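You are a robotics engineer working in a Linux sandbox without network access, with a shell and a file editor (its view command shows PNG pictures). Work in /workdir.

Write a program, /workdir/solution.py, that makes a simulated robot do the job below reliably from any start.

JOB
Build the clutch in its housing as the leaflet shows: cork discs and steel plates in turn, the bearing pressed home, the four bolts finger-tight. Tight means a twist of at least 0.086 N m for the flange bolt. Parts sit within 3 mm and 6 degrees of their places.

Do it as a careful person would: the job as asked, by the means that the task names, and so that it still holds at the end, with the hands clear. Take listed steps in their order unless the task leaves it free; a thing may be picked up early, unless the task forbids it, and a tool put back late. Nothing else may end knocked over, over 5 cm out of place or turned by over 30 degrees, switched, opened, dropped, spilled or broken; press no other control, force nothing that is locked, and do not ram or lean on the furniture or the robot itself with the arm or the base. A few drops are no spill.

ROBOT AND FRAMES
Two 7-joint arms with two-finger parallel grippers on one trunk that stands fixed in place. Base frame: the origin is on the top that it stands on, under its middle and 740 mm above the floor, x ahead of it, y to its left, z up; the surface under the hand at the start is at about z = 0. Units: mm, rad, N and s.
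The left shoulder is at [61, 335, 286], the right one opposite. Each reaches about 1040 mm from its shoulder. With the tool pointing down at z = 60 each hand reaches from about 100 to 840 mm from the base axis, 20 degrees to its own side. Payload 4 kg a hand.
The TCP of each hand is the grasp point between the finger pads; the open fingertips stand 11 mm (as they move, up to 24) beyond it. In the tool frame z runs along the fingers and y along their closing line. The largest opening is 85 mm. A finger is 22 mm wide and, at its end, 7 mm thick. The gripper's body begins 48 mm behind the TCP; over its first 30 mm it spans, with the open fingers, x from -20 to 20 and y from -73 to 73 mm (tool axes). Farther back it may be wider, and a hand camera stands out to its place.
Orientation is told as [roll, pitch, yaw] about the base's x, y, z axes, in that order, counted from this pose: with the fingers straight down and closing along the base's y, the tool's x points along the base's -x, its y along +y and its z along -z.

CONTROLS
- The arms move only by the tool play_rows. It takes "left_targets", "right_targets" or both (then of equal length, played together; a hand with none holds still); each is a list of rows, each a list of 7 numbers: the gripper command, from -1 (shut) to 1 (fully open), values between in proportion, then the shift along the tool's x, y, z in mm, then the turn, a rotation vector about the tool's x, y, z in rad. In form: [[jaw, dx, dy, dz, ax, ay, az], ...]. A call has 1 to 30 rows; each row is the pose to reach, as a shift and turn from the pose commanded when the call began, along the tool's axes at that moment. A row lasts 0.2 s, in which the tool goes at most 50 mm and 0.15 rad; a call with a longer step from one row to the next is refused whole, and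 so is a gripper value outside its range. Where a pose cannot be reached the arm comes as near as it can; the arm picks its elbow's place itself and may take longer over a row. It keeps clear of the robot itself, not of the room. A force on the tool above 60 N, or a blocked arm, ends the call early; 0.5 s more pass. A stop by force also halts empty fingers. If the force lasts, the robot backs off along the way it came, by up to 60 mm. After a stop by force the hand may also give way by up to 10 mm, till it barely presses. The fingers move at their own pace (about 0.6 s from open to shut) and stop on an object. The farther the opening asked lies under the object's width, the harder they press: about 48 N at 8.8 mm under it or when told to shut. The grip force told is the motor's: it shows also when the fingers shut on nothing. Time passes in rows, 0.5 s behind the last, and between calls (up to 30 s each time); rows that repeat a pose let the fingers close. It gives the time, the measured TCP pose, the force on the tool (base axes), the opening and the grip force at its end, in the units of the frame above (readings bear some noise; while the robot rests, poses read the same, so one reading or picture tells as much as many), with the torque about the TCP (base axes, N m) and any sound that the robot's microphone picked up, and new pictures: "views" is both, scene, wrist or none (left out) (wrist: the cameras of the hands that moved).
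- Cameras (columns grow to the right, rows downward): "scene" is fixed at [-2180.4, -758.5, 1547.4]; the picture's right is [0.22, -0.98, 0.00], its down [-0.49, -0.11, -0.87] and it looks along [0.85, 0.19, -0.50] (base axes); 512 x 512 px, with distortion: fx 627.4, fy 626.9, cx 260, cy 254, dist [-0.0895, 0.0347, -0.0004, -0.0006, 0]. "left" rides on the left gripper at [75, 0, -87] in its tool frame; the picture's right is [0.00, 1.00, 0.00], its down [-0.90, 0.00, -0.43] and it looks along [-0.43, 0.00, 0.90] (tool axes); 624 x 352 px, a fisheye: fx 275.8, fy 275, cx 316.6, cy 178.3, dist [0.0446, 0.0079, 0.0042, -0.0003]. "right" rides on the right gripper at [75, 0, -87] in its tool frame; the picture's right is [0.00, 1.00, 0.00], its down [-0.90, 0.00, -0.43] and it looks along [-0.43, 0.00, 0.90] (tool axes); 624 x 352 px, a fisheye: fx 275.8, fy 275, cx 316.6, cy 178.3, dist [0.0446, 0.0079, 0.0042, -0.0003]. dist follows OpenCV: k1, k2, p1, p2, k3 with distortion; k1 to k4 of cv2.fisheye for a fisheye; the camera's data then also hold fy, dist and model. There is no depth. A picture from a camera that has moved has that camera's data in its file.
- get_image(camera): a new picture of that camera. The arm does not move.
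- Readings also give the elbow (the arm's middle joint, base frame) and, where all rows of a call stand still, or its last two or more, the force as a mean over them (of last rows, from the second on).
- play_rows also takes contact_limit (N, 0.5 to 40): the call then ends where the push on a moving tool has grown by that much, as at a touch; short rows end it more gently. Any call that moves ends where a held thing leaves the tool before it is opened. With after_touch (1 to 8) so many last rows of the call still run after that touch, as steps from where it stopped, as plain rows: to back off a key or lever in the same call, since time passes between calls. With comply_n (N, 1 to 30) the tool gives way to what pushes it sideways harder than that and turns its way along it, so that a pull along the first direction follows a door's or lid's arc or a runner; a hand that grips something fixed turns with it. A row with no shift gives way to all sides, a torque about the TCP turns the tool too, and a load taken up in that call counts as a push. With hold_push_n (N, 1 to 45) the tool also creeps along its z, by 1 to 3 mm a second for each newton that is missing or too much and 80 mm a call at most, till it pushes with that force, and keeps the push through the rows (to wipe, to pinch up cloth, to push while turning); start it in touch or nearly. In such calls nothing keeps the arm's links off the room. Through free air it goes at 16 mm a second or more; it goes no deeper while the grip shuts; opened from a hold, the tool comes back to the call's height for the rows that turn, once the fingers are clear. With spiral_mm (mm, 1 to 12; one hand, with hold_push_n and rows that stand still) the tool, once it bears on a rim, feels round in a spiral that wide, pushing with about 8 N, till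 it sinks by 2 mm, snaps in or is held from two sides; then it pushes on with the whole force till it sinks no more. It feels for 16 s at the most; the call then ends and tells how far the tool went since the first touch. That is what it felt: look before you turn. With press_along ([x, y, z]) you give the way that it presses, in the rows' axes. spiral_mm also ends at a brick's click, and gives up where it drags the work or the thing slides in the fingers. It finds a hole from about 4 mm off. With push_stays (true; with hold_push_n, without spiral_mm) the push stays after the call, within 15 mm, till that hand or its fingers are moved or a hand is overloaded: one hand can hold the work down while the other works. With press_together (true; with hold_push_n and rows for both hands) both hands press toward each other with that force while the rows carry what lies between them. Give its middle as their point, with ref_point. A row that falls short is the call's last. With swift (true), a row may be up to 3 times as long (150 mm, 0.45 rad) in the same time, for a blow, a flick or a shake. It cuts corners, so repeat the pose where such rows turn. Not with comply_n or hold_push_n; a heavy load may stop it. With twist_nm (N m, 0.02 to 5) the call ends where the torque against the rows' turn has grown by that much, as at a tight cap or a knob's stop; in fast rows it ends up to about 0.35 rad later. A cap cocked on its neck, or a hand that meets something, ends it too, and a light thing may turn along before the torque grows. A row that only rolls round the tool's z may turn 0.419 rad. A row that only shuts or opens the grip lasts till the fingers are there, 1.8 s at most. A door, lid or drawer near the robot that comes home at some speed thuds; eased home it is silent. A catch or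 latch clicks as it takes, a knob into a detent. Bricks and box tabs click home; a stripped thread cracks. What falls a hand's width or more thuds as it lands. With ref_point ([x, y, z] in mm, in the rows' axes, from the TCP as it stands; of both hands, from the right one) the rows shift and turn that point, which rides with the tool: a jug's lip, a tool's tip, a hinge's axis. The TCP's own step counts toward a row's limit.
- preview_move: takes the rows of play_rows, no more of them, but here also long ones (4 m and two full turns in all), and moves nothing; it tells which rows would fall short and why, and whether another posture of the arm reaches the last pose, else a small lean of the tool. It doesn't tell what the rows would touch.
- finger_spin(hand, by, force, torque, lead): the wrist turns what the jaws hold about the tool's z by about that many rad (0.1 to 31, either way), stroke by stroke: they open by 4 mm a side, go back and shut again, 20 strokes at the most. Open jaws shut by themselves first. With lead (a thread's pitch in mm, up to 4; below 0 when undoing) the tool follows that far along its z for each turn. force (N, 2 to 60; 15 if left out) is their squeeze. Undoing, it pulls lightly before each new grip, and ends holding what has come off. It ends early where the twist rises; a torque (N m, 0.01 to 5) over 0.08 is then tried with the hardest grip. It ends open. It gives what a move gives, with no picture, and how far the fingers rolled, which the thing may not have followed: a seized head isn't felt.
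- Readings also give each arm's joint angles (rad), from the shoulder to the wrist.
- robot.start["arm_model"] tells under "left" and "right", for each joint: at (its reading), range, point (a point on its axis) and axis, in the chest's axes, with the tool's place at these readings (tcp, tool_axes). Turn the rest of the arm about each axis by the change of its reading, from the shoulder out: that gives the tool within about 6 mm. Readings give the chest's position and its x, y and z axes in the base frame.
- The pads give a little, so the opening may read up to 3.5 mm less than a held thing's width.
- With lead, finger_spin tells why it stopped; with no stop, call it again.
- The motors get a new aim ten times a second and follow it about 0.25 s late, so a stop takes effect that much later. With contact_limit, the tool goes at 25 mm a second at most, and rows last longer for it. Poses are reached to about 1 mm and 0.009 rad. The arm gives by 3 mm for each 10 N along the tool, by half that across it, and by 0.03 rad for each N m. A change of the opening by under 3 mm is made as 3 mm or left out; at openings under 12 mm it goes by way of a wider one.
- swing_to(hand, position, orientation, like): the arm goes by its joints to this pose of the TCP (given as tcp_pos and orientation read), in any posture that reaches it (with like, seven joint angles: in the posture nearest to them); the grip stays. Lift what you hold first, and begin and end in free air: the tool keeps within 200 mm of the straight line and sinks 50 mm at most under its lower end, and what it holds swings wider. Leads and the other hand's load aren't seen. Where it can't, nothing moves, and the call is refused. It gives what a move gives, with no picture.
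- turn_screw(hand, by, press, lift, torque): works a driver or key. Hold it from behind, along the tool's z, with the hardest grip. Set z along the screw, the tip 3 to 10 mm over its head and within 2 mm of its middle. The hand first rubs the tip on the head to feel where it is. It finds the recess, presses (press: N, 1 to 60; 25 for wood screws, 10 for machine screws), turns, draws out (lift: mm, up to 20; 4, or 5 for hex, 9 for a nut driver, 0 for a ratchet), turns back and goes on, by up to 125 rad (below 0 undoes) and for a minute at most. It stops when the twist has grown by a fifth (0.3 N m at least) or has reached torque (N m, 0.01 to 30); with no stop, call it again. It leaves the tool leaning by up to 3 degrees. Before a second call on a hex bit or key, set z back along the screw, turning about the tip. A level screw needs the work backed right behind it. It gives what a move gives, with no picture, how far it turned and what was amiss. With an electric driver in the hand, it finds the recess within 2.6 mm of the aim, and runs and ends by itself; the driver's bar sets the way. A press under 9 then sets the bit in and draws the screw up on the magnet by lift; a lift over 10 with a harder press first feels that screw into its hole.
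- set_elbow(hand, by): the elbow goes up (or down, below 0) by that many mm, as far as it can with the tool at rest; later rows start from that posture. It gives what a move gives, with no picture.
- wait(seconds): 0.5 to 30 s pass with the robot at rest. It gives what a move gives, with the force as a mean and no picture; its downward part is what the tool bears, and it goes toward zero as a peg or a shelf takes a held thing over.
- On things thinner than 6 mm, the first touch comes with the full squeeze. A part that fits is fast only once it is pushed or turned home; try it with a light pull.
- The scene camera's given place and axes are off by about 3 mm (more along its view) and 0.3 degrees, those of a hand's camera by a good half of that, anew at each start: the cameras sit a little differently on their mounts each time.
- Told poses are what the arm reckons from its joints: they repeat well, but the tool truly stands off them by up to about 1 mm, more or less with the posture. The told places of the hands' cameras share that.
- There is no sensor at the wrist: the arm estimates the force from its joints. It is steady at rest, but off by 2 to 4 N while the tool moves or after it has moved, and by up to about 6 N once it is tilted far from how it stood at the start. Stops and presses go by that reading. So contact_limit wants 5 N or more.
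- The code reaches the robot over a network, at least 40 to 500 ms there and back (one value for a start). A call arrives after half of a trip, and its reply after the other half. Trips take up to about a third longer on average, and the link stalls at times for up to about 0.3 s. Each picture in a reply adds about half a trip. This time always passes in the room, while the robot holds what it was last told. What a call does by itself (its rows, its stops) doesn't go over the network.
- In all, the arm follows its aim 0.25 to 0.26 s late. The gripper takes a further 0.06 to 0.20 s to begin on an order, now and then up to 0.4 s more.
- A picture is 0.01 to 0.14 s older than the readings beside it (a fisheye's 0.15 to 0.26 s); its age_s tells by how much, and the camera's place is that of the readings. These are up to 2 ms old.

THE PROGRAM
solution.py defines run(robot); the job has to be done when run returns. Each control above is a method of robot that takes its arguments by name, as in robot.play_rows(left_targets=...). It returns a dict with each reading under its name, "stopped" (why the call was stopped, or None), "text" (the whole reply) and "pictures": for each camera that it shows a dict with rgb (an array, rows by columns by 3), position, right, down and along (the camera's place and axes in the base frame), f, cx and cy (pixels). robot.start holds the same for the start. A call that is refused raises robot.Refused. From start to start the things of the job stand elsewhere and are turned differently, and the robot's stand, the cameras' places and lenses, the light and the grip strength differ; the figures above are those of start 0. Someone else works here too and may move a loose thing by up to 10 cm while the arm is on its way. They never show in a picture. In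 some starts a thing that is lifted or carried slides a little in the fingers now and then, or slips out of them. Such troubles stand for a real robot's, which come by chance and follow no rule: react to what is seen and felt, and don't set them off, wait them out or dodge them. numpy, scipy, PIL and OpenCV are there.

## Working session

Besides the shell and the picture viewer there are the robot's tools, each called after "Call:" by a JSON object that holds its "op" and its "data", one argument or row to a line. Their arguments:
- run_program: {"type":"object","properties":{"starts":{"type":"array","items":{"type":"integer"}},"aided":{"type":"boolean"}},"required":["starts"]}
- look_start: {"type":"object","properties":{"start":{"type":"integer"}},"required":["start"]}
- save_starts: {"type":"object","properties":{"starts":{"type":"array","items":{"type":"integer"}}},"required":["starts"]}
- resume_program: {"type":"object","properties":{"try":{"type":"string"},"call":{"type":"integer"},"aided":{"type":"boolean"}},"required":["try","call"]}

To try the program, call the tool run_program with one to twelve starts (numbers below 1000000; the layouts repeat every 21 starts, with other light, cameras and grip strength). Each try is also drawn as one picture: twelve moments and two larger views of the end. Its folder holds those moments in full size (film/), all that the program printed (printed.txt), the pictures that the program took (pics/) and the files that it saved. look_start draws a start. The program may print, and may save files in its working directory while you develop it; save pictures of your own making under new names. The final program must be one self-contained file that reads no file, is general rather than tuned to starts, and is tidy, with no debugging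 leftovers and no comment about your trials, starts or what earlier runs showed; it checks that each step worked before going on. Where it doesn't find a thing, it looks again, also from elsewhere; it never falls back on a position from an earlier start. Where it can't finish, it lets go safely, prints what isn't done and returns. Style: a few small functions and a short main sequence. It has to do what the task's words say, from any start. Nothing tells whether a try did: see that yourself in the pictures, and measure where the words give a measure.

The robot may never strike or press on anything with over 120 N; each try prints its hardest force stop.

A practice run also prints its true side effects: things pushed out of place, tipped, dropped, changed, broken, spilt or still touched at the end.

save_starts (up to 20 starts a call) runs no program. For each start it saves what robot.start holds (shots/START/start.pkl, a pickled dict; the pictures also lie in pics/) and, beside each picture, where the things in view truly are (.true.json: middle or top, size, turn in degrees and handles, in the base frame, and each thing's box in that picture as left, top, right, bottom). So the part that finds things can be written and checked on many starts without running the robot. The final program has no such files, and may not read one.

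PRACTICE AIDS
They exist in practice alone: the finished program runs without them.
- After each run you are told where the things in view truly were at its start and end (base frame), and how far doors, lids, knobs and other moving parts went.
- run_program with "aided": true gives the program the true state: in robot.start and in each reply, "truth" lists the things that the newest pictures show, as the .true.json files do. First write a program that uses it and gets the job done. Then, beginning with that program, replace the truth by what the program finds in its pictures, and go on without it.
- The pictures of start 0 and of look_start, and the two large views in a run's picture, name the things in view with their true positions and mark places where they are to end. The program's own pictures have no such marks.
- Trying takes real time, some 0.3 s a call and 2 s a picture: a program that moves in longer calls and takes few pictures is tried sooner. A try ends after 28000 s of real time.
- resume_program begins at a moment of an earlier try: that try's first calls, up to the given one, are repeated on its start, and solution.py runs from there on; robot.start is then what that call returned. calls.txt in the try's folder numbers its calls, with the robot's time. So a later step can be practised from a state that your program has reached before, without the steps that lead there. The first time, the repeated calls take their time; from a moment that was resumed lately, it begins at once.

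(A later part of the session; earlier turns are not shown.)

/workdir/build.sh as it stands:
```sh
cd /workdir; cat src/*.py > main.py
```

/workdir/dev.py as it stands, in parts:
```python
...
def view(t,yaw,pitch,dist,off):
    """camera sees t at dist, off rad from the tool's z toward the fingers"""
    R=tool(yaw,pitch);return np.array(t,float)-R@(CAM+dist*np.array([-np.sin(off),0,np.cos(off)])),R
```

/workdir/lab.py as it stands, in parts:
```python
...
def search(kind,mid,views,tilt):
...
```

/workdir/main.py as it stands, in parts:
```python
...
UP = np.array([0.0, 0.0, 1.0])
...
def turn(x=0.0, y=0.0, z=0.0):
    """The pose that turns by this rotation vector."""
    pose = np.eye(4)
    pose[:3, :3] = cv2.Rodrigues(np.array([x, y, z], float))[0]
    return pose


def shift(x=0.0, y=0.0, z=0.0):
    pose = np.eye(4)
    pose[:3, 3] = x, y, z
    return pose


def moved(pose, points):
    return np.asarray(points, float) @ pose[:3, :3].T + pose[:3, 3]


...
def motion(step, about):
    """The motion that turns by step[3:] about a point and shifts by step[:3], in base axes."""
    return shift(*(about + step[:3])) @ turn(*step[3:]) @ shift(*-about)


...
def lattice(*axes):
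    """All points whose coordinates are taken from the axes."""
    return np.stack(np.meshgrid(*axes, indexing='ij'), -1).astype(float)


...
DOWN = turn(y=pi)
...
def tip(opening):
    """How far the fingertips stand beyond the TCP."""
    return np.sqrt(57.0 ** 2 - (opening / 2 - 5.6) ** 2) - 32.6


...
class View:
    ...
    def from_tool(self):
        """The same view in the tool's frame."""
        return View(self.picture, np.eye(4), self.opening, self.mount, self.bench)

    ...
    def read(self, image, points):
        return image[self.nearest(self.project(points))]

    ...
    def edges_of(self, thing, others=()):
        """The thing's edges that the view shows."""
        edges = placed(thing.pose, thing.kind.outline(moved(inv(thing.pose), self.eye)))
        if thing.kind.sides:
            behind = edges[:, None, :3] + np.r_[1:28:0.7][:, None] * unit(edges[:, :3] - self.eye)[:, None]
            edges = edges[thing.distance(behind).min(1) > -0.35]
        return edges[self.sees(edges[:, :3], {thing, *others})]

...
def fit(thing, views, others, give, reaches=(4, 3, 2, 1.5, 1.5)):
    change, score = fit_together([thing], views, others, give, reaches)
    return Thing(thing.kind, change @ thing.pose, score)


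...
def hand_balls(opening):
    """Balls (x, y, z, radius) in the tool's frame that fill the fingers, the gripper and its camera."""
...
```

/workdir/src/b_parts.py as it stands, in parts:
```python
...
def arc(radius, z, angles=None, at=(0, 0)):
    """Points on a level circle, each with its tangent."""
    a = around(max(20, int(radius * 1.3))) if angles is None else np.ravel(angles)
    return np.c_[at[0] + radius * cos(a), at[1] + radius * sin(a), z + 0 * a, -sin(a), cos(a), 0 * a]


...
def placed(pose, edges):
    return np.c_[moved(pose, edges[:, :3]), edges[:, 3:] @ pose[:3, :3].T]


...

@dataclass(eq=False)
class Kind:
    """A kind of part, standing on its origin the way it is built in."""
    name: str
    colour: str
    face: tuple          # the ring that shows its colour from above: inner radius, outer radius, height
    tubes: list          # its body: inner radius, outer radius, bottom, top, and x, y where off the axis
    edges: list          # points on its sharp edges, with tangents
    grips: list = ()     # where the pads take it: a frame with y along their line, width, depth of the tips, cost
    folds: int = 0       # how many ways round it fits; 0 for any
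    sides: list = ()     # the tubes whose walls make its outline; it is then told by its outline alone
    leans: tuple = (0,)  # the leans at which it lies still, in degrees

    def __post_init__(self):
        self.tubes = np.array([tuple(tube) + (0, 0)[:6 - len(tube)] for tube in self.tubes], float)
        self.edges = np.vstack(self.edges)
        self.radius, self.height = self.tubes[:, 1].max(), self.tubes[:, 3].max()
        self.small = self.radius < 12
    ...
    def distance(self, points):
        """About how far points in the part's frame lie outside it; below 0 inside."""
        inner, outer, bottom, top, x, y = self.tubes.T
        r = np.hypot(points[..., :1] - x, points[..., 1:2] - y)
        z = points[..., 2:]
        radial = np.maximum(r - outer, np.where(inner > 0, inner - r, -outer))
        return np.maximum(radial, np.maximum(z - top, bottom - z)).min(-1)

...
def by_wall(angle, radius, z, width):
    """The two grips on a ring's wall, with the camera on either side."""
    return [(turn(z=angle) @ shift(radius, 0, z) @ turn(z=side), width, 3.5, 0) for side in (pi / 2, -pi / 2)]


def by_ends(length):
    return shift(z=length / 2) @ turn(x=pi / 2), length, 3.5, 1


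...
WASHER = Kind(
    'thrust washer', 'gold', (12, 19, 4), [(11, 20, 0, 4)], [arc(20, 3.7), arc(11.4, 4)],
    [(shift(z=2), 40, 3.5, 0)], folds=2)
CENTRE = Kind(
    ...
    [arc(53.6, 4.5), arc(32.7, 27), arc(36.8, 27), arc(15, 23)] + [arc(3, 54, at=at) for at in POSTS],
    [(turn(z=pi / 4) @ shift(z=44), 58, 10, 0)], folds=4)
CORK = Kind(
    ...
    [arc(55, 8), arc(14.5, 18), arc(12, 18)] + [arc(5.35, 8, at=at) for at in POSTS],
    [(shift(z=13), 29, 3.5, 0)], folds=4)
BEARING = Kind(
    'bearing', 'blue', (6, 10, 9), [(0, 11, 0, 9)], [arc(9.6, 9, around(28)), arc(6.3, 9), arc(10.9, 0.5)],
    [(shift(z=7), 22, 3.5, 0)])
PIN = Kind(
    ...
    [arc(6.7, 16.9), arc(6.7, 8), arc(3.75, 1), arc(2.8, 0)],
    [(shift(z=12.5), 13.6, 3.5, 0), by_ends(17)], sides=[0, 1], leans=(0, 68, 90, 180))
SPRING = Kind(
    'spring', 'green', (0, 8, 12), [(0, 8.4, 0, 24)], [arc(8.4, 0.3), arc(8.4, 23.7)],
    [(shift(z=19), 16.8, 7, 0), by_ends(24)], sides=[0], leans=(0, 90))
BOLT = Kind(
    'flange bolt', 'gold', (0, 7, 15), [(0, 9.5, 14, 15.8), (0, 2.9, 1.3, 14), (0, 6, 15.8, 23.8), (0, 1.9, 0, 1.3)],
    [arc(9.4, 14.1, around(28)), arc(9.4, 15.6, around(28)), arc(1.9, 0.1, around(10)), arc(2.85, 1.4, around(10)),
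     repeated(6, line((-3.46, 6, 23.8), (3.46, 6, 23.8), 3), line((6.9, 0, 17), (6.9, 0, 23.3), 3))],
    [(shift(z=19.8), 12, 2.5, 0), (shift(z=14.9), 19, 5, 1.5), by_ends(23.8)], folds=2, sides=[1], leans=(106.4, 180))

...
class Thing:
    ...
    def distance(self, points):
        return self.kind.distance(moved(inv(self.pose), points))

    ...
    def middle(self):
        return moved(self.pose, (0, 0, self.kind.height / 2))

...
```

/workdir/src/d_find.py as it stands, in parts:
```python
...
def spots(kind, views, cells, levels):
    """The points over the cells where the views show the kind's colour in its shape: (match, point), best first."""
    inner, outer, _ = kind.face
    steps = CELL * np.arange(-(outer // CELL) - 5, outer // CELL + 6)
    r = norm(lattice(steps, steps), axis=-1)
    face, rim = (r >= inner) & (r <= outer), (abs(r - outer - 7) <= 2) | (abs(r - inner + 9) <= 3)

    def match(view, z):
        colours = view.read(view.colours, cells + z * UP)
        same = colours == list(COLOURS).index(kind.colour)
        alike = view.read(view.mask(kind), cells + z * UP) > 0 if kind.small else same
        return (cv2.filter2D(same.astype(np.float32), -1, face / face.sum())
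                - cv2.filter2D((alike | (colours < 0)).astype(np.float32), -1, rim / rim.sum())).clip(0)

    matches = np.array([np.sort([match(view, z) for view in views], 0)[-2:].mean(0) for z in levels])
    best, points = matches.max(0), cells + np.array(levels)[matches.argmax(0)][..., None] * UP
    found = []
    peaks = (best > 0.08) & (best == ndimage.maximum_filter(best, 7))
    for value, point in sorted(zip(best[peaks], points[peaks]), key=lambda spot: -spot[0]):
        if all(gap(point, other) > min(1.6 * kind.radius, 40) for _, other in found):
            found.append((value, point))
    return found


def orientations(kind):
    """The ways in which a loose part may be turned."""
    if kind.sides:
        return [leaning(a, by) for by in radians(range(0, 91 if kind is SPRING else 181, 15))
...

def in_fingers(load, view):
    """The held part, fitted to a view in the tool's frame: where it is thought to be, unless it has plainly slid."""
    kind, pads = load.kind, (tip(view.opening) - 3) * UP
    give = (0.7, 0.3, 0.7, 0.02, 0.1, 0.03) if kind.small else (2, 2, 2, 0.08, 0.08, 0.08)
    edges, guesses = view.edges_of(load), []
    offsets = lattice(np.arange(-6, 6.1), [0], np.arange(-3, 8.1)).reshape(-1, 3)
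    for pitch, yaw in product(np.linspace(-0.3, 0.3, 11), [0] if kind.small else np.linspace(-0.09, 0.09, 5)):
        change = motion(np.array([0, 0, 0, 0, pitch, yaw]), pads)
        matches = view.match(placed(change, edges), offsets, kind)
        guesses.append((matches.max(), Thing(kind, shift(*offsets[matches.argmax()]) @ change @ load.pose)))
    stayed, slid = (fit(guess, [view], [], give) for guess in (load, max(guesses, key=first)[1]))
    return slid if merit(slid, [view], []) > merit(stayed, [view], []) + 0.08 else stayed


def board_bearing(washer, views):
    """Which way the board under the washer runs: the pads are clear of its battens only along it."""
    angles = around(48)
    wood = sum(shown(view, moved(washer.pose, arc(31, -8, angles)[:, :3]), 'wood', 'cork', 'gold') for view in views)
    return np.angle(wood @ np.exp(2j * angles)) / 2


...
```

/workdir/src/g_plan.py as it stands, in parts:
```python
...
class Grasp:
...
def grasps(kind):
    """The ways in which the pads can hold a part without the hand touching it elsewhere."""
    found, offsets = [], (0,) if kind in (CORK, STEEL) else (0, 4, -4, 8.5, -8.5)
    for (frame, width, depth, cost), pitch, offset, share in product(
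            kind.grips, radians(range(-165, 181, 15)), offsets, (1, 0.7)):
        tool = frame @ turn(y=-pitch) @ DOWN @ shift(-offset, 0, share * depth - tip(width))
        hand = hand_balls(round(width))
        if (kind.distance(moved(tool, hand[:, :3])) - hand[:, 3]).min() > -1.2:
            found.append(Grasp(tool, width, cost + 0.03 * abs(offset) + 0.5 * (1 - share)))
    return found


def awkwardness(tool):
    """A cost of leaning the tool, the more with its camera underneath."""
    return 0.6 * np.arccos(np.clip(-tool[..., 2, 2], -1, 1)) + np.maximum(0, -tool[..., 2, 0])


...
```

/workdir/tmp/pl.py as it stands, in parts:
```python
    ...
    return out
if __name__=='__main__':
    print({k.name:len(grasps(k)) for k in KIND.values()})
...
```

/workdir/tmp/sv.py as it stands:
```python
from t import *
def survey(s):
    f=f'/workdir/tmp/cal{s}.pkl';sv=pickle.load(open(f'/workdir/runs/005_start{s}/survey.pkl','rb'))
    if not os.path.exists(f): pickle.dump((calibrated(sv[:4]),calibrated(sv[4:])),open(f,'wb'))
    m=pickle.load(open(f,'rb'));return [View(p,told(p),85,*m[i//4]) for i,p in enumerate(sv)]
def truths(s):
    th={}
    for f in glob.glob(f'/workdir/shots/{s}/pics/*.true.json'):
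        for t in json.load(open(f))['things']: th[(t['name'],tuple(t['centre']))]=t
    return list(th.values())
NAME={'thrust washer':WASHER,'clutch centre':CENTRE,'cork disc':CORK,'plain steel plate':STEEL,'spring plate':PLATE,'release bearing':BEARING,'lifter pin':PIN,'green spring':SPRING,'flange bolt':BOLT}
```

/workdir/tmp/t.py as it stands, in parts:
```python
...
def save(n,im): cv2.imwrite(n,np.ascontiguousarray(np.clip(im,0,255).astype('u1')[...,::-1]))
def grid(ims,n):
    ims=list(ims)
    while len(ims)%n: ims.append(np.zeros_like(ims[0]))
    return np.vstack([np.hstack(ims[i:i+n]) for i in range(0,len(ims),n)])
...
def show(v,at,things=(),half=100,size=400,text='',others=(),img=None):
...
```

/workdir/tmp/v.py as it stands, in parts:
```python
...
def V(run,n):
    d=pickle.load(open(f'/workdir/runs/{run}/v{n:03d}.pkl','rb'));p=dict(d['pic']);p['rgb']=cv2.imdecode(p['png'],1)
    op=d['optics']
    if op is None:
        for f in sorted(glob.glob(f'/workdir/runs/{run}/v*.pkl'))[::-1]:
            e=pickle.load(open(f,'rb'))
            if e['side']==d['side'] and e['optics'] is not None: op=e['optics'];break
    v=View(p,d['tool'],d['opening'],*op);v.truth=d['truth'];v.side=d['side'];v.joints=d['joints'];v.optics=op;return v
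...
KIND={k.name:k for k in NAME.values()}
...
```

View /workdir/tmp/a.png

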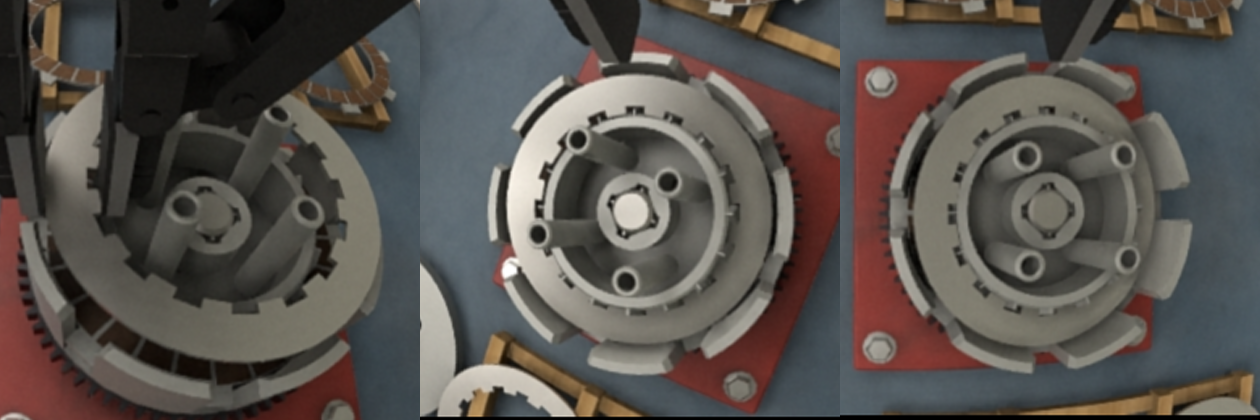

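```bash
cd /workdir; ./lg 019_start5 300 410 '' 24; grep -h "first touch" runs/019_start5/log.txt | head -2 | cut -c1-420; ./lg 019_start9 107 200 '' 14
```

```text
[300] recognise washer [392. 540. 16.] [44, 45, 46] washer [391. 540.7 17.2] lean 0.0 yaw -96.1 s0.90 TRUE [390.0, 541.0, 18.0] yaw -96.0 tilt 0 1.1s
[300] plan left w40 o52 tilt0>tilt0 end[275.4 100.4 36.6] c1.2 0.6s
[315] picked v 47 w 39.9
[322] load v 48 w 39.9 [0.5 -0. -2.2] [-0.6 -7.2 5.1] washer [275.5 101. 76.3] lean 7.2 yaw 72.3 s0.70 TRUE [275.0, 101.0, 79.0] yaw -113.0 tilt 1
[322] clutch v 48 [-1.3 -0.6 0.2] [-0. -0.1 -0.3]
[327] load v 49 w 39.9 [-0.3 0. 0.6] [-0. 0.5 -0. ] washer [275.2 98.8 70. ] lean 0.6 yaw 66.8 s0.75 TRUE [275.0, 99.0, 72.0] yaw -119.0 tilt 7
[327] clutch v 49 [-0.9 -0.6 0.4] [-0. -0. -0.4]
[333] ! left stopped in row 7 (left hand): TOUCH [] p [276.9 101.8 73.6] F [0.2 0.3 -0.3] w 39.9
[340] ! left stopped in row 3 (left hand): it sank and bears again, or is held from two sides ['the left tool went since the first touch: [0.0, 0.2, -0.1]'] p [277. 101.9 70.8] F [-0.1 -0.2 
[341] load v 50 w 39.9 [1.1 -0.5 1.6] [-2.2 -1.9 0. ] washer [277.1 100.6 61.7] lean 2.6 yaw 66.6 s0.68 TRUE [276.0, 100.0, 65.0] yaw -119.0 tilt 7
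[341] clutch v 50 [-0.9 -0.8 0.2] [-0. -0. -0.5]
[346] load v 51 w 39.9 [-0.2 -0. 0.7] [-0.9 0.4 -0. ] washer [276.2 99. 70.1] lean 1.1 yaw 66.7 s0.73 TRUE [276.0, 99.0, 73.0] yaw -119.0 tilt 8
[346] clutch v 51 [-1. -0.5 0.2] [-0. -0. -0.4]
[352] ! left stopped in row 7 (left hand): TOUCH [] p [278. 101.5 68.8] F [0.7 0. -5.6] w 39.9
[359] ! left stopped in row 3 (left hand): it sank and bears again, or is held from two sides ['the left tool went since the first touch: [0.0, 0.1, -0.1]'] p [277.9 101.6 68.7] F [-0.1 -0.4
[360] load v 52 w 39.9 [0.7 -0.2 1.4] [-0.9 -1. 0. ] washer [276.6 100.3 61.8] lean 1.3 yaw 67.4 s0.71 TRUE [276.0, 100.0, 65.0] yaw -118.0 tilt 8
[360] clutch v 52 [-1.1 -0.7 0.2] [-0. -0.1 -0.2]
[364] load v 53 w 39.9 [-0.5 0.2 1.1] [0.2 0.8 0. ] washer [275.7 98.6 70.6] lean 0.6 yaw 67.4 s0.66 TRUE [275.0, 99.0, 73.0] yaw -118.0 tilt 8
[364] clutch v 53 [-1.1 -0.7 0.2] [0. -0. -0.3]
[370] ! left stopped in row 7 (left hand): TOUCH [] p [277.8 101.3 67.4] F [-0.6 1.9 -1.4] w 39.9
[378] ! left stopped in row 3 (left hand): it sank and bears again, or is held from two sides ['the left tool went since the first touch: [0.0, 0.2, -0.1]'] p [277.8 101.5 67.3] F [-1.2 -0.2
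[379] TROUBLE in put_in the washer does not go in
[384] load v 54 w 39.9 [0.1 -0. 3.2] [-1.2 6.1 -4.8] washer [391.4 539.8 40.7] lean 6.3 yaw 79.2 s0.80 TRUE [391.0, 540.0, 41.0] yaw -101.0 tilt 7
[388] let go at washer [391.7 540.8 20.4] lean 0.6 yaw 84.0 s0.00 F [-0.8 -0.5 7.3]
...
[340]    ! left stopped in row 3 (left hand): it sank and bears again, or is held from two sides; the commanded pose is now the measured one ['the left tool went since the first touch: [0.0, 0.2, -0.1]'] p [277.  101.9  70.8] F [-0.1 -0.2  0.6] w 39.9
[359]    ! left stopped in row 3 (left hand): it sank and bears again, or is held from two sides; the commanded pose is now the measured one ['the left tool went since the first touch: [0.0, 0.1, -0.1]'] p [277.9 101.6  68.7] F [-0.1 -0.4 -0.4] w 39.9
[107] recognise centre [426. -312. 9.] [19, 20, 21] centre [427.2 -313.9 26.1] lean 0.3 yaw 17.6 s0.89 TRUE [427.0, -314.0, 27.0] yaw -72.0 tilt 0 6.4s
[107] === lies free spring plate
[128] recognise spring plate [278. -482. 20.] [22, 23, 24] spring plate [276.9 -481.2 22.1] lean 0.0 yaw 43.4 s0.85 TRUE [277.0, -482.0, 23.0] yaw 133.0 tilt 0 6.2s
[128] set aside spring plate [276.9 -481.2 22.1] lean 0.0 yaw 43.4 s0.85
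[128] plan right w29 o41 tilt15>tilt15 end[336. 284. -0.5] c1.8 0.7s
[149] picked v 25 w 28.7
[157] load v 26 w 28.7 [-0.4 -0.1 -0.6] [-0.4 0.3 0.4] spring plate [336.7 283. 28.2] lean 0.3 yaw -59.5 s0.84 TRUE [337.0, 283.0, 29.0] yaw -150.0 tilt 0
[163] let go at spring plate [335.6 284.5 8.7] lean 0.2 yaw -60.0 s0.00 F [-1.2 2.4 4.1]
[165] put down [336. 284. -0.]
[165] === lies free spring plate
[176] recognise spring plate [336. 284. 8.] [27, 28, 29] spring plate [335.8 285. 8.9] lean 0.0 yaw 30.1 s0.86 TRUE [336.0, 284.0, 9.0] yaw -150.0 tilt 0 4.6s
[176] === lies free pin
```

```bash
cd /workdir/tmp; cat > a.py <<'E'
from v import *
ims=[]
for R,n,p in(('019_start5',48,(275.3,100.9,76.8)),('019_start0',32,(226.9,-249.5,77.3)),('018_start1',26,(276,.8,77.4))):
  v=V(R,n);t=Thing(WASHER,shift(*p));ims.append(show(v,t.middle,[t],70,420))
save('a.png',grid(ims,3))
E
python a.py; cd ..; ./lg '019_start[0159]' 0 9000 'load v.*(plate \[|bearing|spring \[|pin|bolt|centre)' 400 | grep -v steel | awk 'NR%2==0' | sed -E 's/ yaw [-0-9.]+//g; s/load v//' | head -40 | cut -c1-150
```

```text
[1013]  177 w 58.9 [-0. 0.1 0.2] [0.2 -0.1 0.1] centre [225.8 -251.6 94.5] lean 0.3 s0.81 TRUE [226.0, -251.0, 94.0] tilt 0
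[2680]  404 w 28.8 [0. -0. -0.] [-0. 0. -0.] spring plate [226.7 -249.5 105.7] lean 0.3 s0.85 TRUE [227.0, -250.0, 106.0] tilt 0
[4275]  580 w 21.6 [-0.4 -0. -0.2] [-0. 4.7 0. ] bearing [225.8 -250. 97.2] lean 4.7 s0.88 TRUE [226.0, -250.0, 98.0] tilt 2
[4323]  586 w 22.0 [4.6 -0.1 -7. ] [-0.2 2.3 0. ] bearing [221. -250.2 90.5] lean 2.2 s0.86 TRUE [225.0, -250.0, 97.0] tilt 5
[4576]  620 w 13.7 [-1. -0.2 -8.1] [0.1 -15.8 0. ] pin [226.2 -246.4 94.7] lean 15.6 s0.61 TRUE [226.0, -253.0, 105.0] tilt 94
[4606]  622 w 13.1 [-0.6 0. 0.1] [0.1 4.3 -0. ] pin [222.5 -254.2 98.2] lean 4.3 s0.45 TRUE [223.0, -264.0, 107.0] tilt 90
[4634]  624 w 13.1 [-8.2 -0.3 -0.6] [-0.3 6.2 0.1] pin [221.2 -247. 95.6] lean 6.3 s0.40 TRUE [222.0, -263.0, 106.0] tilt 97
[5268]  711 w 16.4 [0. -0.2 -9.3] [0. 0.9 0. ] spring [242.1 -232.4 109.7] lean 1.0 s1.00 TRUE [242.0, -232.0, 119.0] tilt 0
[5335]  719 w 16.4 [3. -0.3 -8.9] [-0.6 -0.1 -0.2] spring [289.7 246.4 22.9] lean 0.7 s1.00 TRUE [288.0, 244.0, 32.0] tilt 2
[5386]  725 w 16.4 [1.4 -0.1 0.2] [0. -2.6 0. ] spring [288.6 249.3 31.4] lean 2.6 s0.93 TRUE [288.0, 249.0, 35.0] tilt 2
[5434]  731 w 16.4 [-0. -0.1 -0.1] [-0.2 -0.6 -0.1] spring [208.9 -266.9 108.5] lean 0.8 s0.74 TRUE [207.0, -268.0, 116.0] tilt 1
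[5514]  739 w 16.4 [1.6 0.1 0.2] [-0.1 -3.1 -0.1] spring [244.9 238.4 31.8] lean 3.2 s1.00 TRUE [245.0, 239.0, 39.0] tilt 3
[5590]  745 w 16.4 [0.6 -0.1 0.6] [-0.1 1. -0. ] spring [244.5 239.2 32.5] lean 1.4 s0.84 TRUE [242.0, 239.0, 39.0] tilt 6
[5639]  751 w 16.4 [-0. -0.1 -0. ] [-0.2 -0.1 -0.1] spring [208. -233.1 109.5] lean 0.5 s0.96 TRUE [209.0, -233.0, 111.0] tilt 6
[5732]  759 w 16.4 [8. -0.3 -4.8] [-0.4 -2.9 0. ] spring [-1.9 204. 27.3] lean 3.3 s0.79 TRUE [-12.0, 205.0, 40.0] tilt 10
[6085]  812 w 23.9 [-10.7 4.1 0. ] [0.9 0.1 -17.3] spring [475.9 114.9 20.8] lean 89.8 s0.50 TRUE [476.0, 117.0, 31.0] tilt 90
[6168]  822 w 16.4 [10.7 0.1 0.9] [0.1 -7.2 -0. ] spring [235.9 -270.1 107.4] lean 7.1 s0.75 TRUE [254.0, -263.0, 112.0] tilt 158
[261]  41 w 58.8 [0. 0. 0.1] [0.1 -0.1 -0. ] centre [275.7 -0.2 93.8] lean 0.4 s0.86 TRUE [276.0, 0.0, 94.0] tilt 0
[3461]  538 w 28.8 [-0. -0. 0.] [0. -0. -0.] spring plate [276.3 -0.4 105.4] lean 0.2 s0.84 TRUE [276.0, 0.0, 106.0] tilt 0
[4066]  628 w 21.5 [3.8 0. -5.7] [0. 11. -0.] bearing [535.6 -218.6 18.1] lean 10.7 s0.76 TRUE [539.0, -216.0, 25.0] tilt 11
[4159]  638 w 22.0 [6.7 -0. -3.7] [-0.1 -5.9 -0. ] bearing [544.7 -212. 20.9] lean 6.0 s0.75 TRUE [542.0, -207.0, 28.0] tilt 1
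[4281]  652 w 16.5 [-0.2 0. 0.2] [0. 1.5 -0. ] spring [258.9 17.7 109.1] lean 1.5 s0.81 TRUE [257.0, 14.0, 117.0] tilt 2
[4349]  660 w 16.5 [0.4 -0.1 0.1] [-0.2 -1.3 -0. ] spring [259.4 17.7 108.7] lean 1.4 s0.63 TRUE [255.0, 14.0, 117.0] tilt 1
[4407]  668 w 16.5 [0.8 -0.1 0.4] [-0.1 -1.5 -0. ] spring [257.4 15.9 107.6] lean 1.3 s0.52 TRUE [251.0, 10.0, 108.0] tilt 0
[4457]  676 w 16.5 [4.9 -0.1 -2.5] [-0.1 3.6 -0. ] spring [296.8 -14.1 105.4] lean 3.6 s0.55 TRUE [292.0, -19.0, 118.0] tilt 0
[4894]  721 w 12.0 [-0.2 -0.1 0.3] [-0.2 2.1 0.1] bolt [258.9 17.4 108.7] lean 2.4 s0.75
[252]  40 w 14.0 [-0.2 -0. 0.1] [-0.1 1.7 -0. ] pin [110.7 53.6 28.6] lean 1.8 s0.90 TRUE [112.0, 53.0, 29.0] tilt 0
[463]  66 w 58.8 [0. 0. 0.1] [0.1 -0.1 0. ] centre [275.9 99.9 94. ] lean 0.2 s0.86 TRUE [276.0, 101.0, 94.0] tilt 0
[3882]  567 w 28.7 [-0. -0. 0.] [-0.1 -0. 0. ] spring plate [275. 100.2 105.6] lean 0.2 s0.79 TRUE [276.0, 100.0, 106.0] tilt 0
[3997]  587 w 22.0 [-0.1 -0. 0.1] [-0.1 0.2 -0. ] bearing [275.3 100.1 87.3] lean 0.4 s0.83 TRUE [275.0, 100.0, 89.0] tilt 2
[4082]  596 w 13.6 [0. 0. 0.2] [-0.2 -0.1 -0.1] pin [275. 101.5 94.4] lean 0.3 s0.83 TRUE [276.0, 101.0, 94.0] tilt 2
[4419]  634 w 16.4 [-0.1 -0. -0.1] [-0.1 0.3 -0. ] spring [260.8 118.1 109.2] lean 0.4 s1.00 TRUE [263.0, 115.0, 118.0] tilt 3
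[4484]  642 w 16.4 [-0.3 -0. -0. ] [-0.2 1.2 0. ] spring [259.7 117.2 109.8] lean 1.3 s0.76 TRUE [263.0, 114.0, 117.0] tilt 10
[4546]  650 w 16.4 [-0.3 -0.1 0.1] [-0.1 1.5 0. ] spring [260.5 115.9 108.8] lean 1.6 s0.85 TRUE [257.0, 113.0, 117.0] tilt 4
[4602]  658 w 16.4 [0.5 -0. 0.2] [-0.2 -1. -0. ] spring [293.2 82.2 110.2] lean 1.2 s0.85 TRUE [297.0, 78.0, 119.0] tilt 1
[651]  102 w 58.7 [0.1 -0.3 0.9] [0. -0.4 -0.4] centre [276.6 -299.9 104.8] lean 0.3 s0.87 TRUE [276.0, -299.0, 104.0] tilt 0
[4066]  598 w 28.7 [-0.3 -0.1 -1. ] [-0.2 0.4 0.5] spring plate [276.6 -300.5 114.7] lean 0.7 s0.77 TRUE [277.0, -300.0, 115.0] tilt 1
[4170]  618 w 21.4 [3.9 -0.1 -5.8] [-0.1 -9.9 -0. ] bearing [119.3 -51.3 17.6] lean 10.1 s0.95 TRUE [117.0, -53.0, 24.0] tilt 1
[4514]  668 w 16.5 [0.8 0.2 -0.1] [-0. -3.9 -0. ] spring [258.3 -282.9 118.3] lean 3.8 s0.96 TRUE [259.0, -282.0, 119.0] tilt 0
[4598]  676 w 16.5 [7. -0. -6.7] [-0.1 -3.7 0. ] spring [256.9 -289.3 112.3] lean 4.0 s0.90 TRUE [259.0, -284.0, 119.0] tilt 0
```

View /workdir/tmp/a.png

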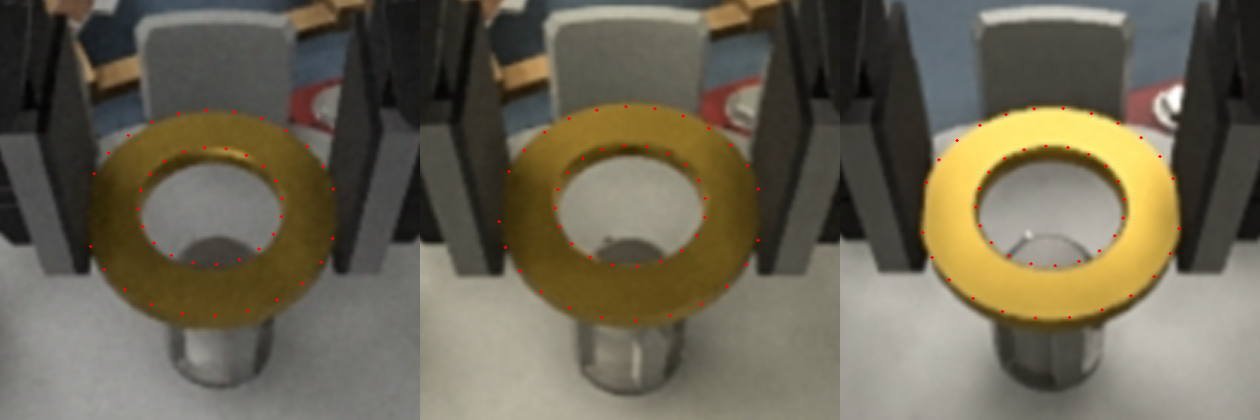

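```bash
cd /workdir/tmp; cat > slips.py <<'E'
from v import *
import re
def parse(R):
    out=[];plan=None;firstload=False
    for l in open(f'/workdir/runs/{R}/log.txt'):
        if ' plan ' in l and 'None' not in l: plan=l.split('plan')[1].strip()
        if 'picked v' in l: firstload=True;nom=None
        m=re.search(r'load v (\d+) w ([\d.]+) \[(.*?)\] \[(.*?)\] ([a-z ]+) \[(.*?)\] lean ([\d.]+) yaw ([-\d.]+) s([\d.]+)( TRUE \[(.*?)\] yaw (.*) tilt (.*))?',l)
        if m and firstload:
            firstload=False;f=lambda s:np.array(s.replace(',',' ').split(),float)
            out.append((R,int(m[1]),float(m[2]),f(m[3]),f(m[4]),m[5],f(m[6]),float(m[9]),f(m[11]) if m[10] else None,m[13],plan))
    return out
if __name__=='__main__':
  for R in sorted(os.path.basename(d) for d in glob.glob('/workdir/runs/'+sys.argv[1])):
    n=0;rows=parse(R)
    for R,v,w,dp,dr,name,mid,s,tr,tilt,plan in rows:
        if KIND[name].small or tr is None or 'tilt0>' not in plan: continue
        n+=1
        if (norm(dp)>1.5 or norm(dr)>2.5 or norm(tr-mid)>2.5) and name!='thrust washer': print(R[9:],v,name,w,dp,dr,s,tr-mid,tilt)
    print(R,n,len(rows))
E
python slips.py '019*'; cd ..; ./lg '019_start*' 0 9000 'slipped|no longer|leaves|left the|heard' 12 | cut -c1-170
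```

```text
019_start0 3 25
019_start1 6 17
019_start5 4 17
019_start9 3 16
## 019_start0
[5916] ! left None ['heard: thud, thud'] p [181.1 -211.9 144. ] F [-0.4 0.6 3.8] w 85.1
[6114] TROUBLE in pick_up the spring is no longer there
[6114] PRINT Trying again: the spring is no longer there
[6172] ! right None ['heard: thud'] p [276.8 -254.5 129.9] F [-0.9 -0.1 3.4] w 16.4
[6285] ! right stopped in row 2 (right hand): the held thing left the tool [] p [291.3 -721.9 32.5] F [2.2 0.8 1. ] w 0.0
[6366] ! left stopped in row 4 (left hand): the held thing left the tool [] p [220.6 -247.8 120.4] F [1.7 1. 2.1] w 22.0
[6501] ! left stopped in row 2 (left hand): the held thing left the tool [] p [228.7 -250.2 120.5] F [0.3 0.1 5.2] w 18.7
[6501] TROUBLE in tighten the left arm was stopped: stopped in row 2 (left hand): the held thing left the tool
[6501] PRINT Trying again: the left arm was stopped: stopped in row 2 (left hand): the held thing left the tool
[6647] ! left stopped in row 4 (left hand): the held thing left the tool [] p [220.4 -248.1 120.2] F [2. 0.9 4.3] w 22.0
[6693] ! right stopped in row 2 (right hand): the held thing left the tool [] p [354.5 -759.9 42.1] F [0.1 -0.2 3.5] w 0.0
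## 019_start1
[4533] ! right None ['heard: thud'] p [317.3 73.3 96.6] F [3.2 2.3 0.1] w 85.2
## 019_start5
[3822] TROUBLE in pick_up the spring plate is no longer there
[3822] PRINT Trying again: the spring plate is no longer there
[4034] ! right None ['heard: snap'] p [275.5 102.4 103.5] F [-3.2 -11.2 31.6] w 0.0
[6230] ! left the jaws are shut, and hold nothing [] p [276.4 99.7 113.6] F [-1.9 -0.4 -1.1] w 0.0
[6232] ! left the jaws are shut, and hold nothing [] p [276.4 99.7 113.6] F [-1.8 -0.4 -1.1] w 0.0
[6234] ! left the jaws are shut, and hold nothing [] p [276.4 99.7 113.6] F [-1.8 -0.4 -1.1] w 0.0
[6236] ! left the jaws are shut, and hold nothing [] p [276.4 99.7 113.6] F [-1.9 -0.4 -1.1] w 0.0
[6238] ! left the jaws are shut, and hold nothing [] p [276.4 99.8 113.6] F [-1.8 -0.4 -1.1] w 0.0
[6240] ! left the jaws are shut, and hold nothing [] p [276.4 99.7 113.6] F [-1.9 -0.5 -1.1] w 0.0
[6242] ! left the jaws are shut, and hold nothing [] p [276.4 99.7 113.6] F [-1.9 -0.4 -1.2] w 0.0
[6244] ! left the jaws are shut, and hold nothing [] p [276.4 99.7 113.6] F [-1.9 -0.4 -1.2] w 0.0
[6246] ! left the jaws are shut, and hold nothing [] p [276.4 99.7 113.6] F [-1.9 -0.5 -1.2] w 0.0
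...
## 019_start9
[4266] TROUBLE in pick_up the bearing is no longer there
[4266] PRINT Trying again: the bearing is no longer there
```

```bash
cd /workdir; python - <<'E'
def sub(p,a,b):
    s=open(p).read();assert a in s,(p,a);open(p,'w').write(s.replace(a,b))
B='src/b_parts.py'
sub(B,'''@dataclass(eq=False)
class Kind:''','''@dataclass
class Grip:
    """A place where the pads can take a part."""
    frame: np.ndarray    # between the pads, with y along their closing line
    width: float
    depths: tuple        # how far the fingertips may reach past it, by preference
    cost: float = 0
    pitches: tuple = tuple(range(-165, 181, 15))   # how the tool may lean about that line, in degrees
    offsets: tuple = (0, 4, -4, 8.5, -8.5)         # how far from the pads' middle it may lie


@dataclass(eq=False)
class Kind:''')
sub(B,"    grips: list = ()     # where the pads take it: a frame with y along their line, width, depth of the tips, cost\n","    grips: list = ()\n")
sub(B,"    return [(turn(z=angle) @ shift(radius, 0, z) @ turn(z=side), width, 3.5, 0) for side in (pi / 2, -pi / 2)]",
"    return [Grip(turn(z=angle) @ shift(radius, 0, z) @ turn(z=side), width, (3.5, z), 0, (0, 6, -6), (0,))\n            for side in (pi / 2, -pi / 2)]")
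sub(B,"    return shift(z=length / 2) @ turn(x=pi / 2), length, 3.5, 1","    return Grip(shift(z=length / 2) @ turn(x=pi / 2), length, (3.5, 2.5), 1)")
sub(B,"[arc(20, 3.7), arc(11.4, 4)],\n    [(shift(z=2), 40, 3.5, 0)]","[arc(r, z) for r in (11.1, 19.9) for z in (0.1, 3.9)],\n    [Grip(shift(z=2), 40, (3.5, 2))]")
sub(B,"[(turn(z=pi / 4) @ shift(z=44), 58, 10, 0)]","[Grip(turn(z=pi / 4) @ shift(z=44), 58, (10, 7))]")
sub(B,"[(shift(z=13), 29, 3.5, 0)]","[Grip(shift(z=13), 29, (3.5, 2.5))]")
sub(B,"[(shift(z=7), 22, 3.5, 0)]","[Grip(shift(z=7), 22, (3.5, 2.5))]")
sub(B,"[(shift(z=12.5), 13.6, 3.5, 0), by_ends(17)]","[Grip(shift(z=12.5), 13.6, (3.5, 2.5)), by_ends(17)]")
sub(B,"[(shift(z=19), 16.8, 7, 0), by_ends(24)]","[Grip(shift(z=19), 16.8, (7, 5)), by_ends(24)]")
sub(B,"    [(shift(z=19.8), 12, 2.5, 0), (shift(z=14.9), 19, 5, 1.5), by_ends(23.8)], folds=2, sides=[1], leans=(106.4, 180))","    [Grip(shift(z=19.8), 12, (2.5, 1.8)), Grip(shift(z=14.9), 19, (5, 3.5), 1.5), by_ends(23.8)],\n    folds=2, sides=[1], leans=(106.4, 180))")
G='src/g_plan.py';s=open(G).read()
i=s.index("    found, offsets = []");j=s.index("def awkwardness")
s=s[:i]+'''    found = []
    for grip in kind.grips:
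        hand = hand_balls(round(grip.width))
        for pitch, offset, (rank, depth) in product(radians(grip.pitches), grip.offsets, enumerate(grip.depths)):
            tool = grip.frame @ turn(y=-pitch) @ DOWN @ shift(-offset, 0, depth - tip(grip.width))
            if (kind.distance(moved(tool, hand[:, :3])) - hand[:, 3]).min() > -1.2:
                found.append(Grasp(tool, grip.width, grip.cost + 0.03 * abs(offset) + 0.2 * rank))
    return found


'''+s[j:]
open(G,'w').write(s)
D='src/d_find.py';s=open(D).read()
i=s.index("def in_fingers");j=s.index("def board_bearing")
s=s[:i]+'''def in_fingers(load, view):
    """A large held part, fitted to a view in the tool's frame: where it is thought to be, unless it has plainly slid."""
    edges, guesses = view.edges_of(load), []
    offsets = lattice(np.arange(-6, 6.1), [0], np.arange(-3, 8.1)).reshape(-1, 3)
    for pitch, yaw in product(np.linspace(-0.3, 0.3, 11), np.linspace(-0.09, 0.09, 5)):
        change = motion(np.array([0, 0, 0, 0, pitch, yaw]), (tip(view.opening) - 3) * UP)
        matches = view.match(placed(change, edges), offsets)
        guesses.append((matches.max(), Thing(load.kind, shift(*offsets[matches.argmax()]) @ change @ load.pose)))
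    stayed, slid = (fit(guess, [view], [], (2, 2, 2, 0.08, 0.08, 0.08)) for guess in (load, max(guesses, key=first)[1]))
    return slid if slid.score > stayed.score + 0.08 else stayed


'''+s[j:]
open(D,'w').write(s)
E
sh build.sh; cd tmp; cat > inhand.py <<'E'
from slips import *
def cases(pat):
  for R in sorted(os.path.basename(d) for d in glob.glob('/workdir/runs/'+pat)):
    for R,n,w,dp,dr,name,mid,s,tr,tilt,plan in parse(R):
        k=KIND[name]
        if k.radius>25: continue
        yield R,n,w,dp,dr,k,mid,tr,tilt,plan
if __name__=='__main__':
  ims=[]
  for R,n,w,dp,dr,k,mid,tr,tilt,plan in cases('01[89]*'):
    if tr is None or float(tilt)>20 and k is not BOLT: continue
    v=V(R,n);t=Thing(k,shift(*tr)@shift(z=-k.height/2))
    ims.append(show(v,tr,[t],55,200,f'{R[9:]} {n} {plan.split()[3]}'))
  print(len(ims));save('a.png',grid(ims[:42],7))
E
python inhand.py
```

```text
37
```

View /workdir/tmp/a.png

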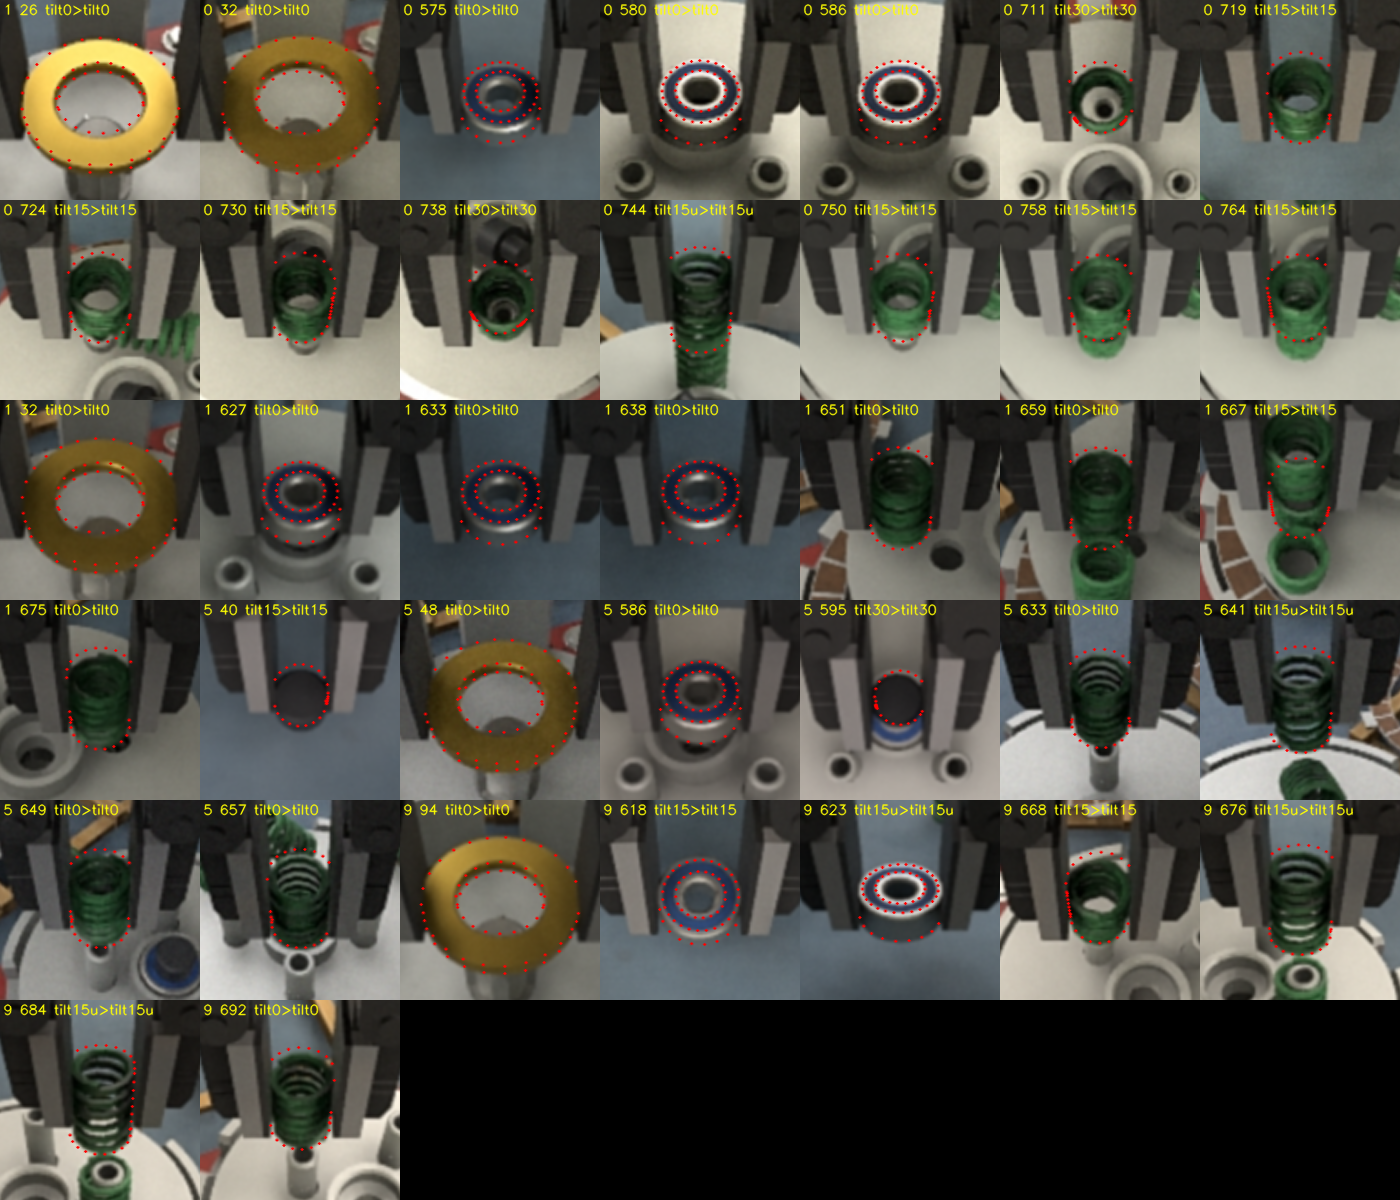

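```bash
cd /workdir/tmp; cat > a.py <<'E'
from inhand import *
res={}
for R,n,w,dp,dr,k,mid,tr,tilt,plan in cases('01[89]*'):
    if tr is None or float(tilt)>20: continue
    v=V(R,n);u=v.from_tool();t=Thing(k,inv(v.tool)@shift(*tr)@shift(z=-k.height/2))
    sh=np.arange(-8,8.1,.5);row=[]
    for kk in (k,None):
        for d in (0,-5):
            e=u.edges_of(Thing(k,shift(z=d)@t.pose));m=u.match(e,sh[:,None]*[1,0,0],kk);row.append(m.max()/m[abs(sh)<=1.5].max())
    f=fit(t,[u],[],(.6,.3,.2,FIXED,.02,FIXED),(2,1.5,1.5));row+= [f.middle[0]-t.middle[0],f.score]
    res.setdefault(k.name,[]).append(row)
for k,r in res.items():
    r=np.array(r);print(k,len(r));print(' mask still',np.sort(r[:,0])[-4:],'slid',np.sort(r[:,1])[:5]);print(' rgb  still',np.sort(r[:,2])[-4:],'slid',np.sort(r[:,3])[:5]);print(' dx',r[:,4].mean().round(2),r[:,4].std().round(2),'score',r[:,5].min())
E
python a.py
```

```text
thrust washer 5
 mask still [1. 1. 1. 1.] slid [1.34 1.37 1.48 1.5  1.51]
 rgb  still [1. 1. 1. 1.] slid [1.34 1.37 1.48 1.5  1.51]
 dx 0.28 0.29 score 0.696969696969697
bearing 9
 mask still [1. 1. 1. 1.] slid [1.15 1.16 1.21 1.23 1.25]
 rgb  still [1. 1. 1. 1.] slid [1.15 1.16 1.21 1.23 1.25]
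 dx 0.35 0.39 score 0.5614035087719298
spring 21
 mask still [1.   1.   1.02 1.04] slid [1. 1. 1. 1. 1.]
 rgb  still [1.09 1.16 1.21 1.23] slid [1.   1.01 1.03 1.04 1.07]
 dx -0.03 0.39 score 0.2916666666666667
lifter pin 2
 mask still [1. 1.] slid [1.18 1.49]
 rgb  still [1. 1.] slid [1.78 1.86]
 dx 0.72 0.48 score 0.6666666666666666
```

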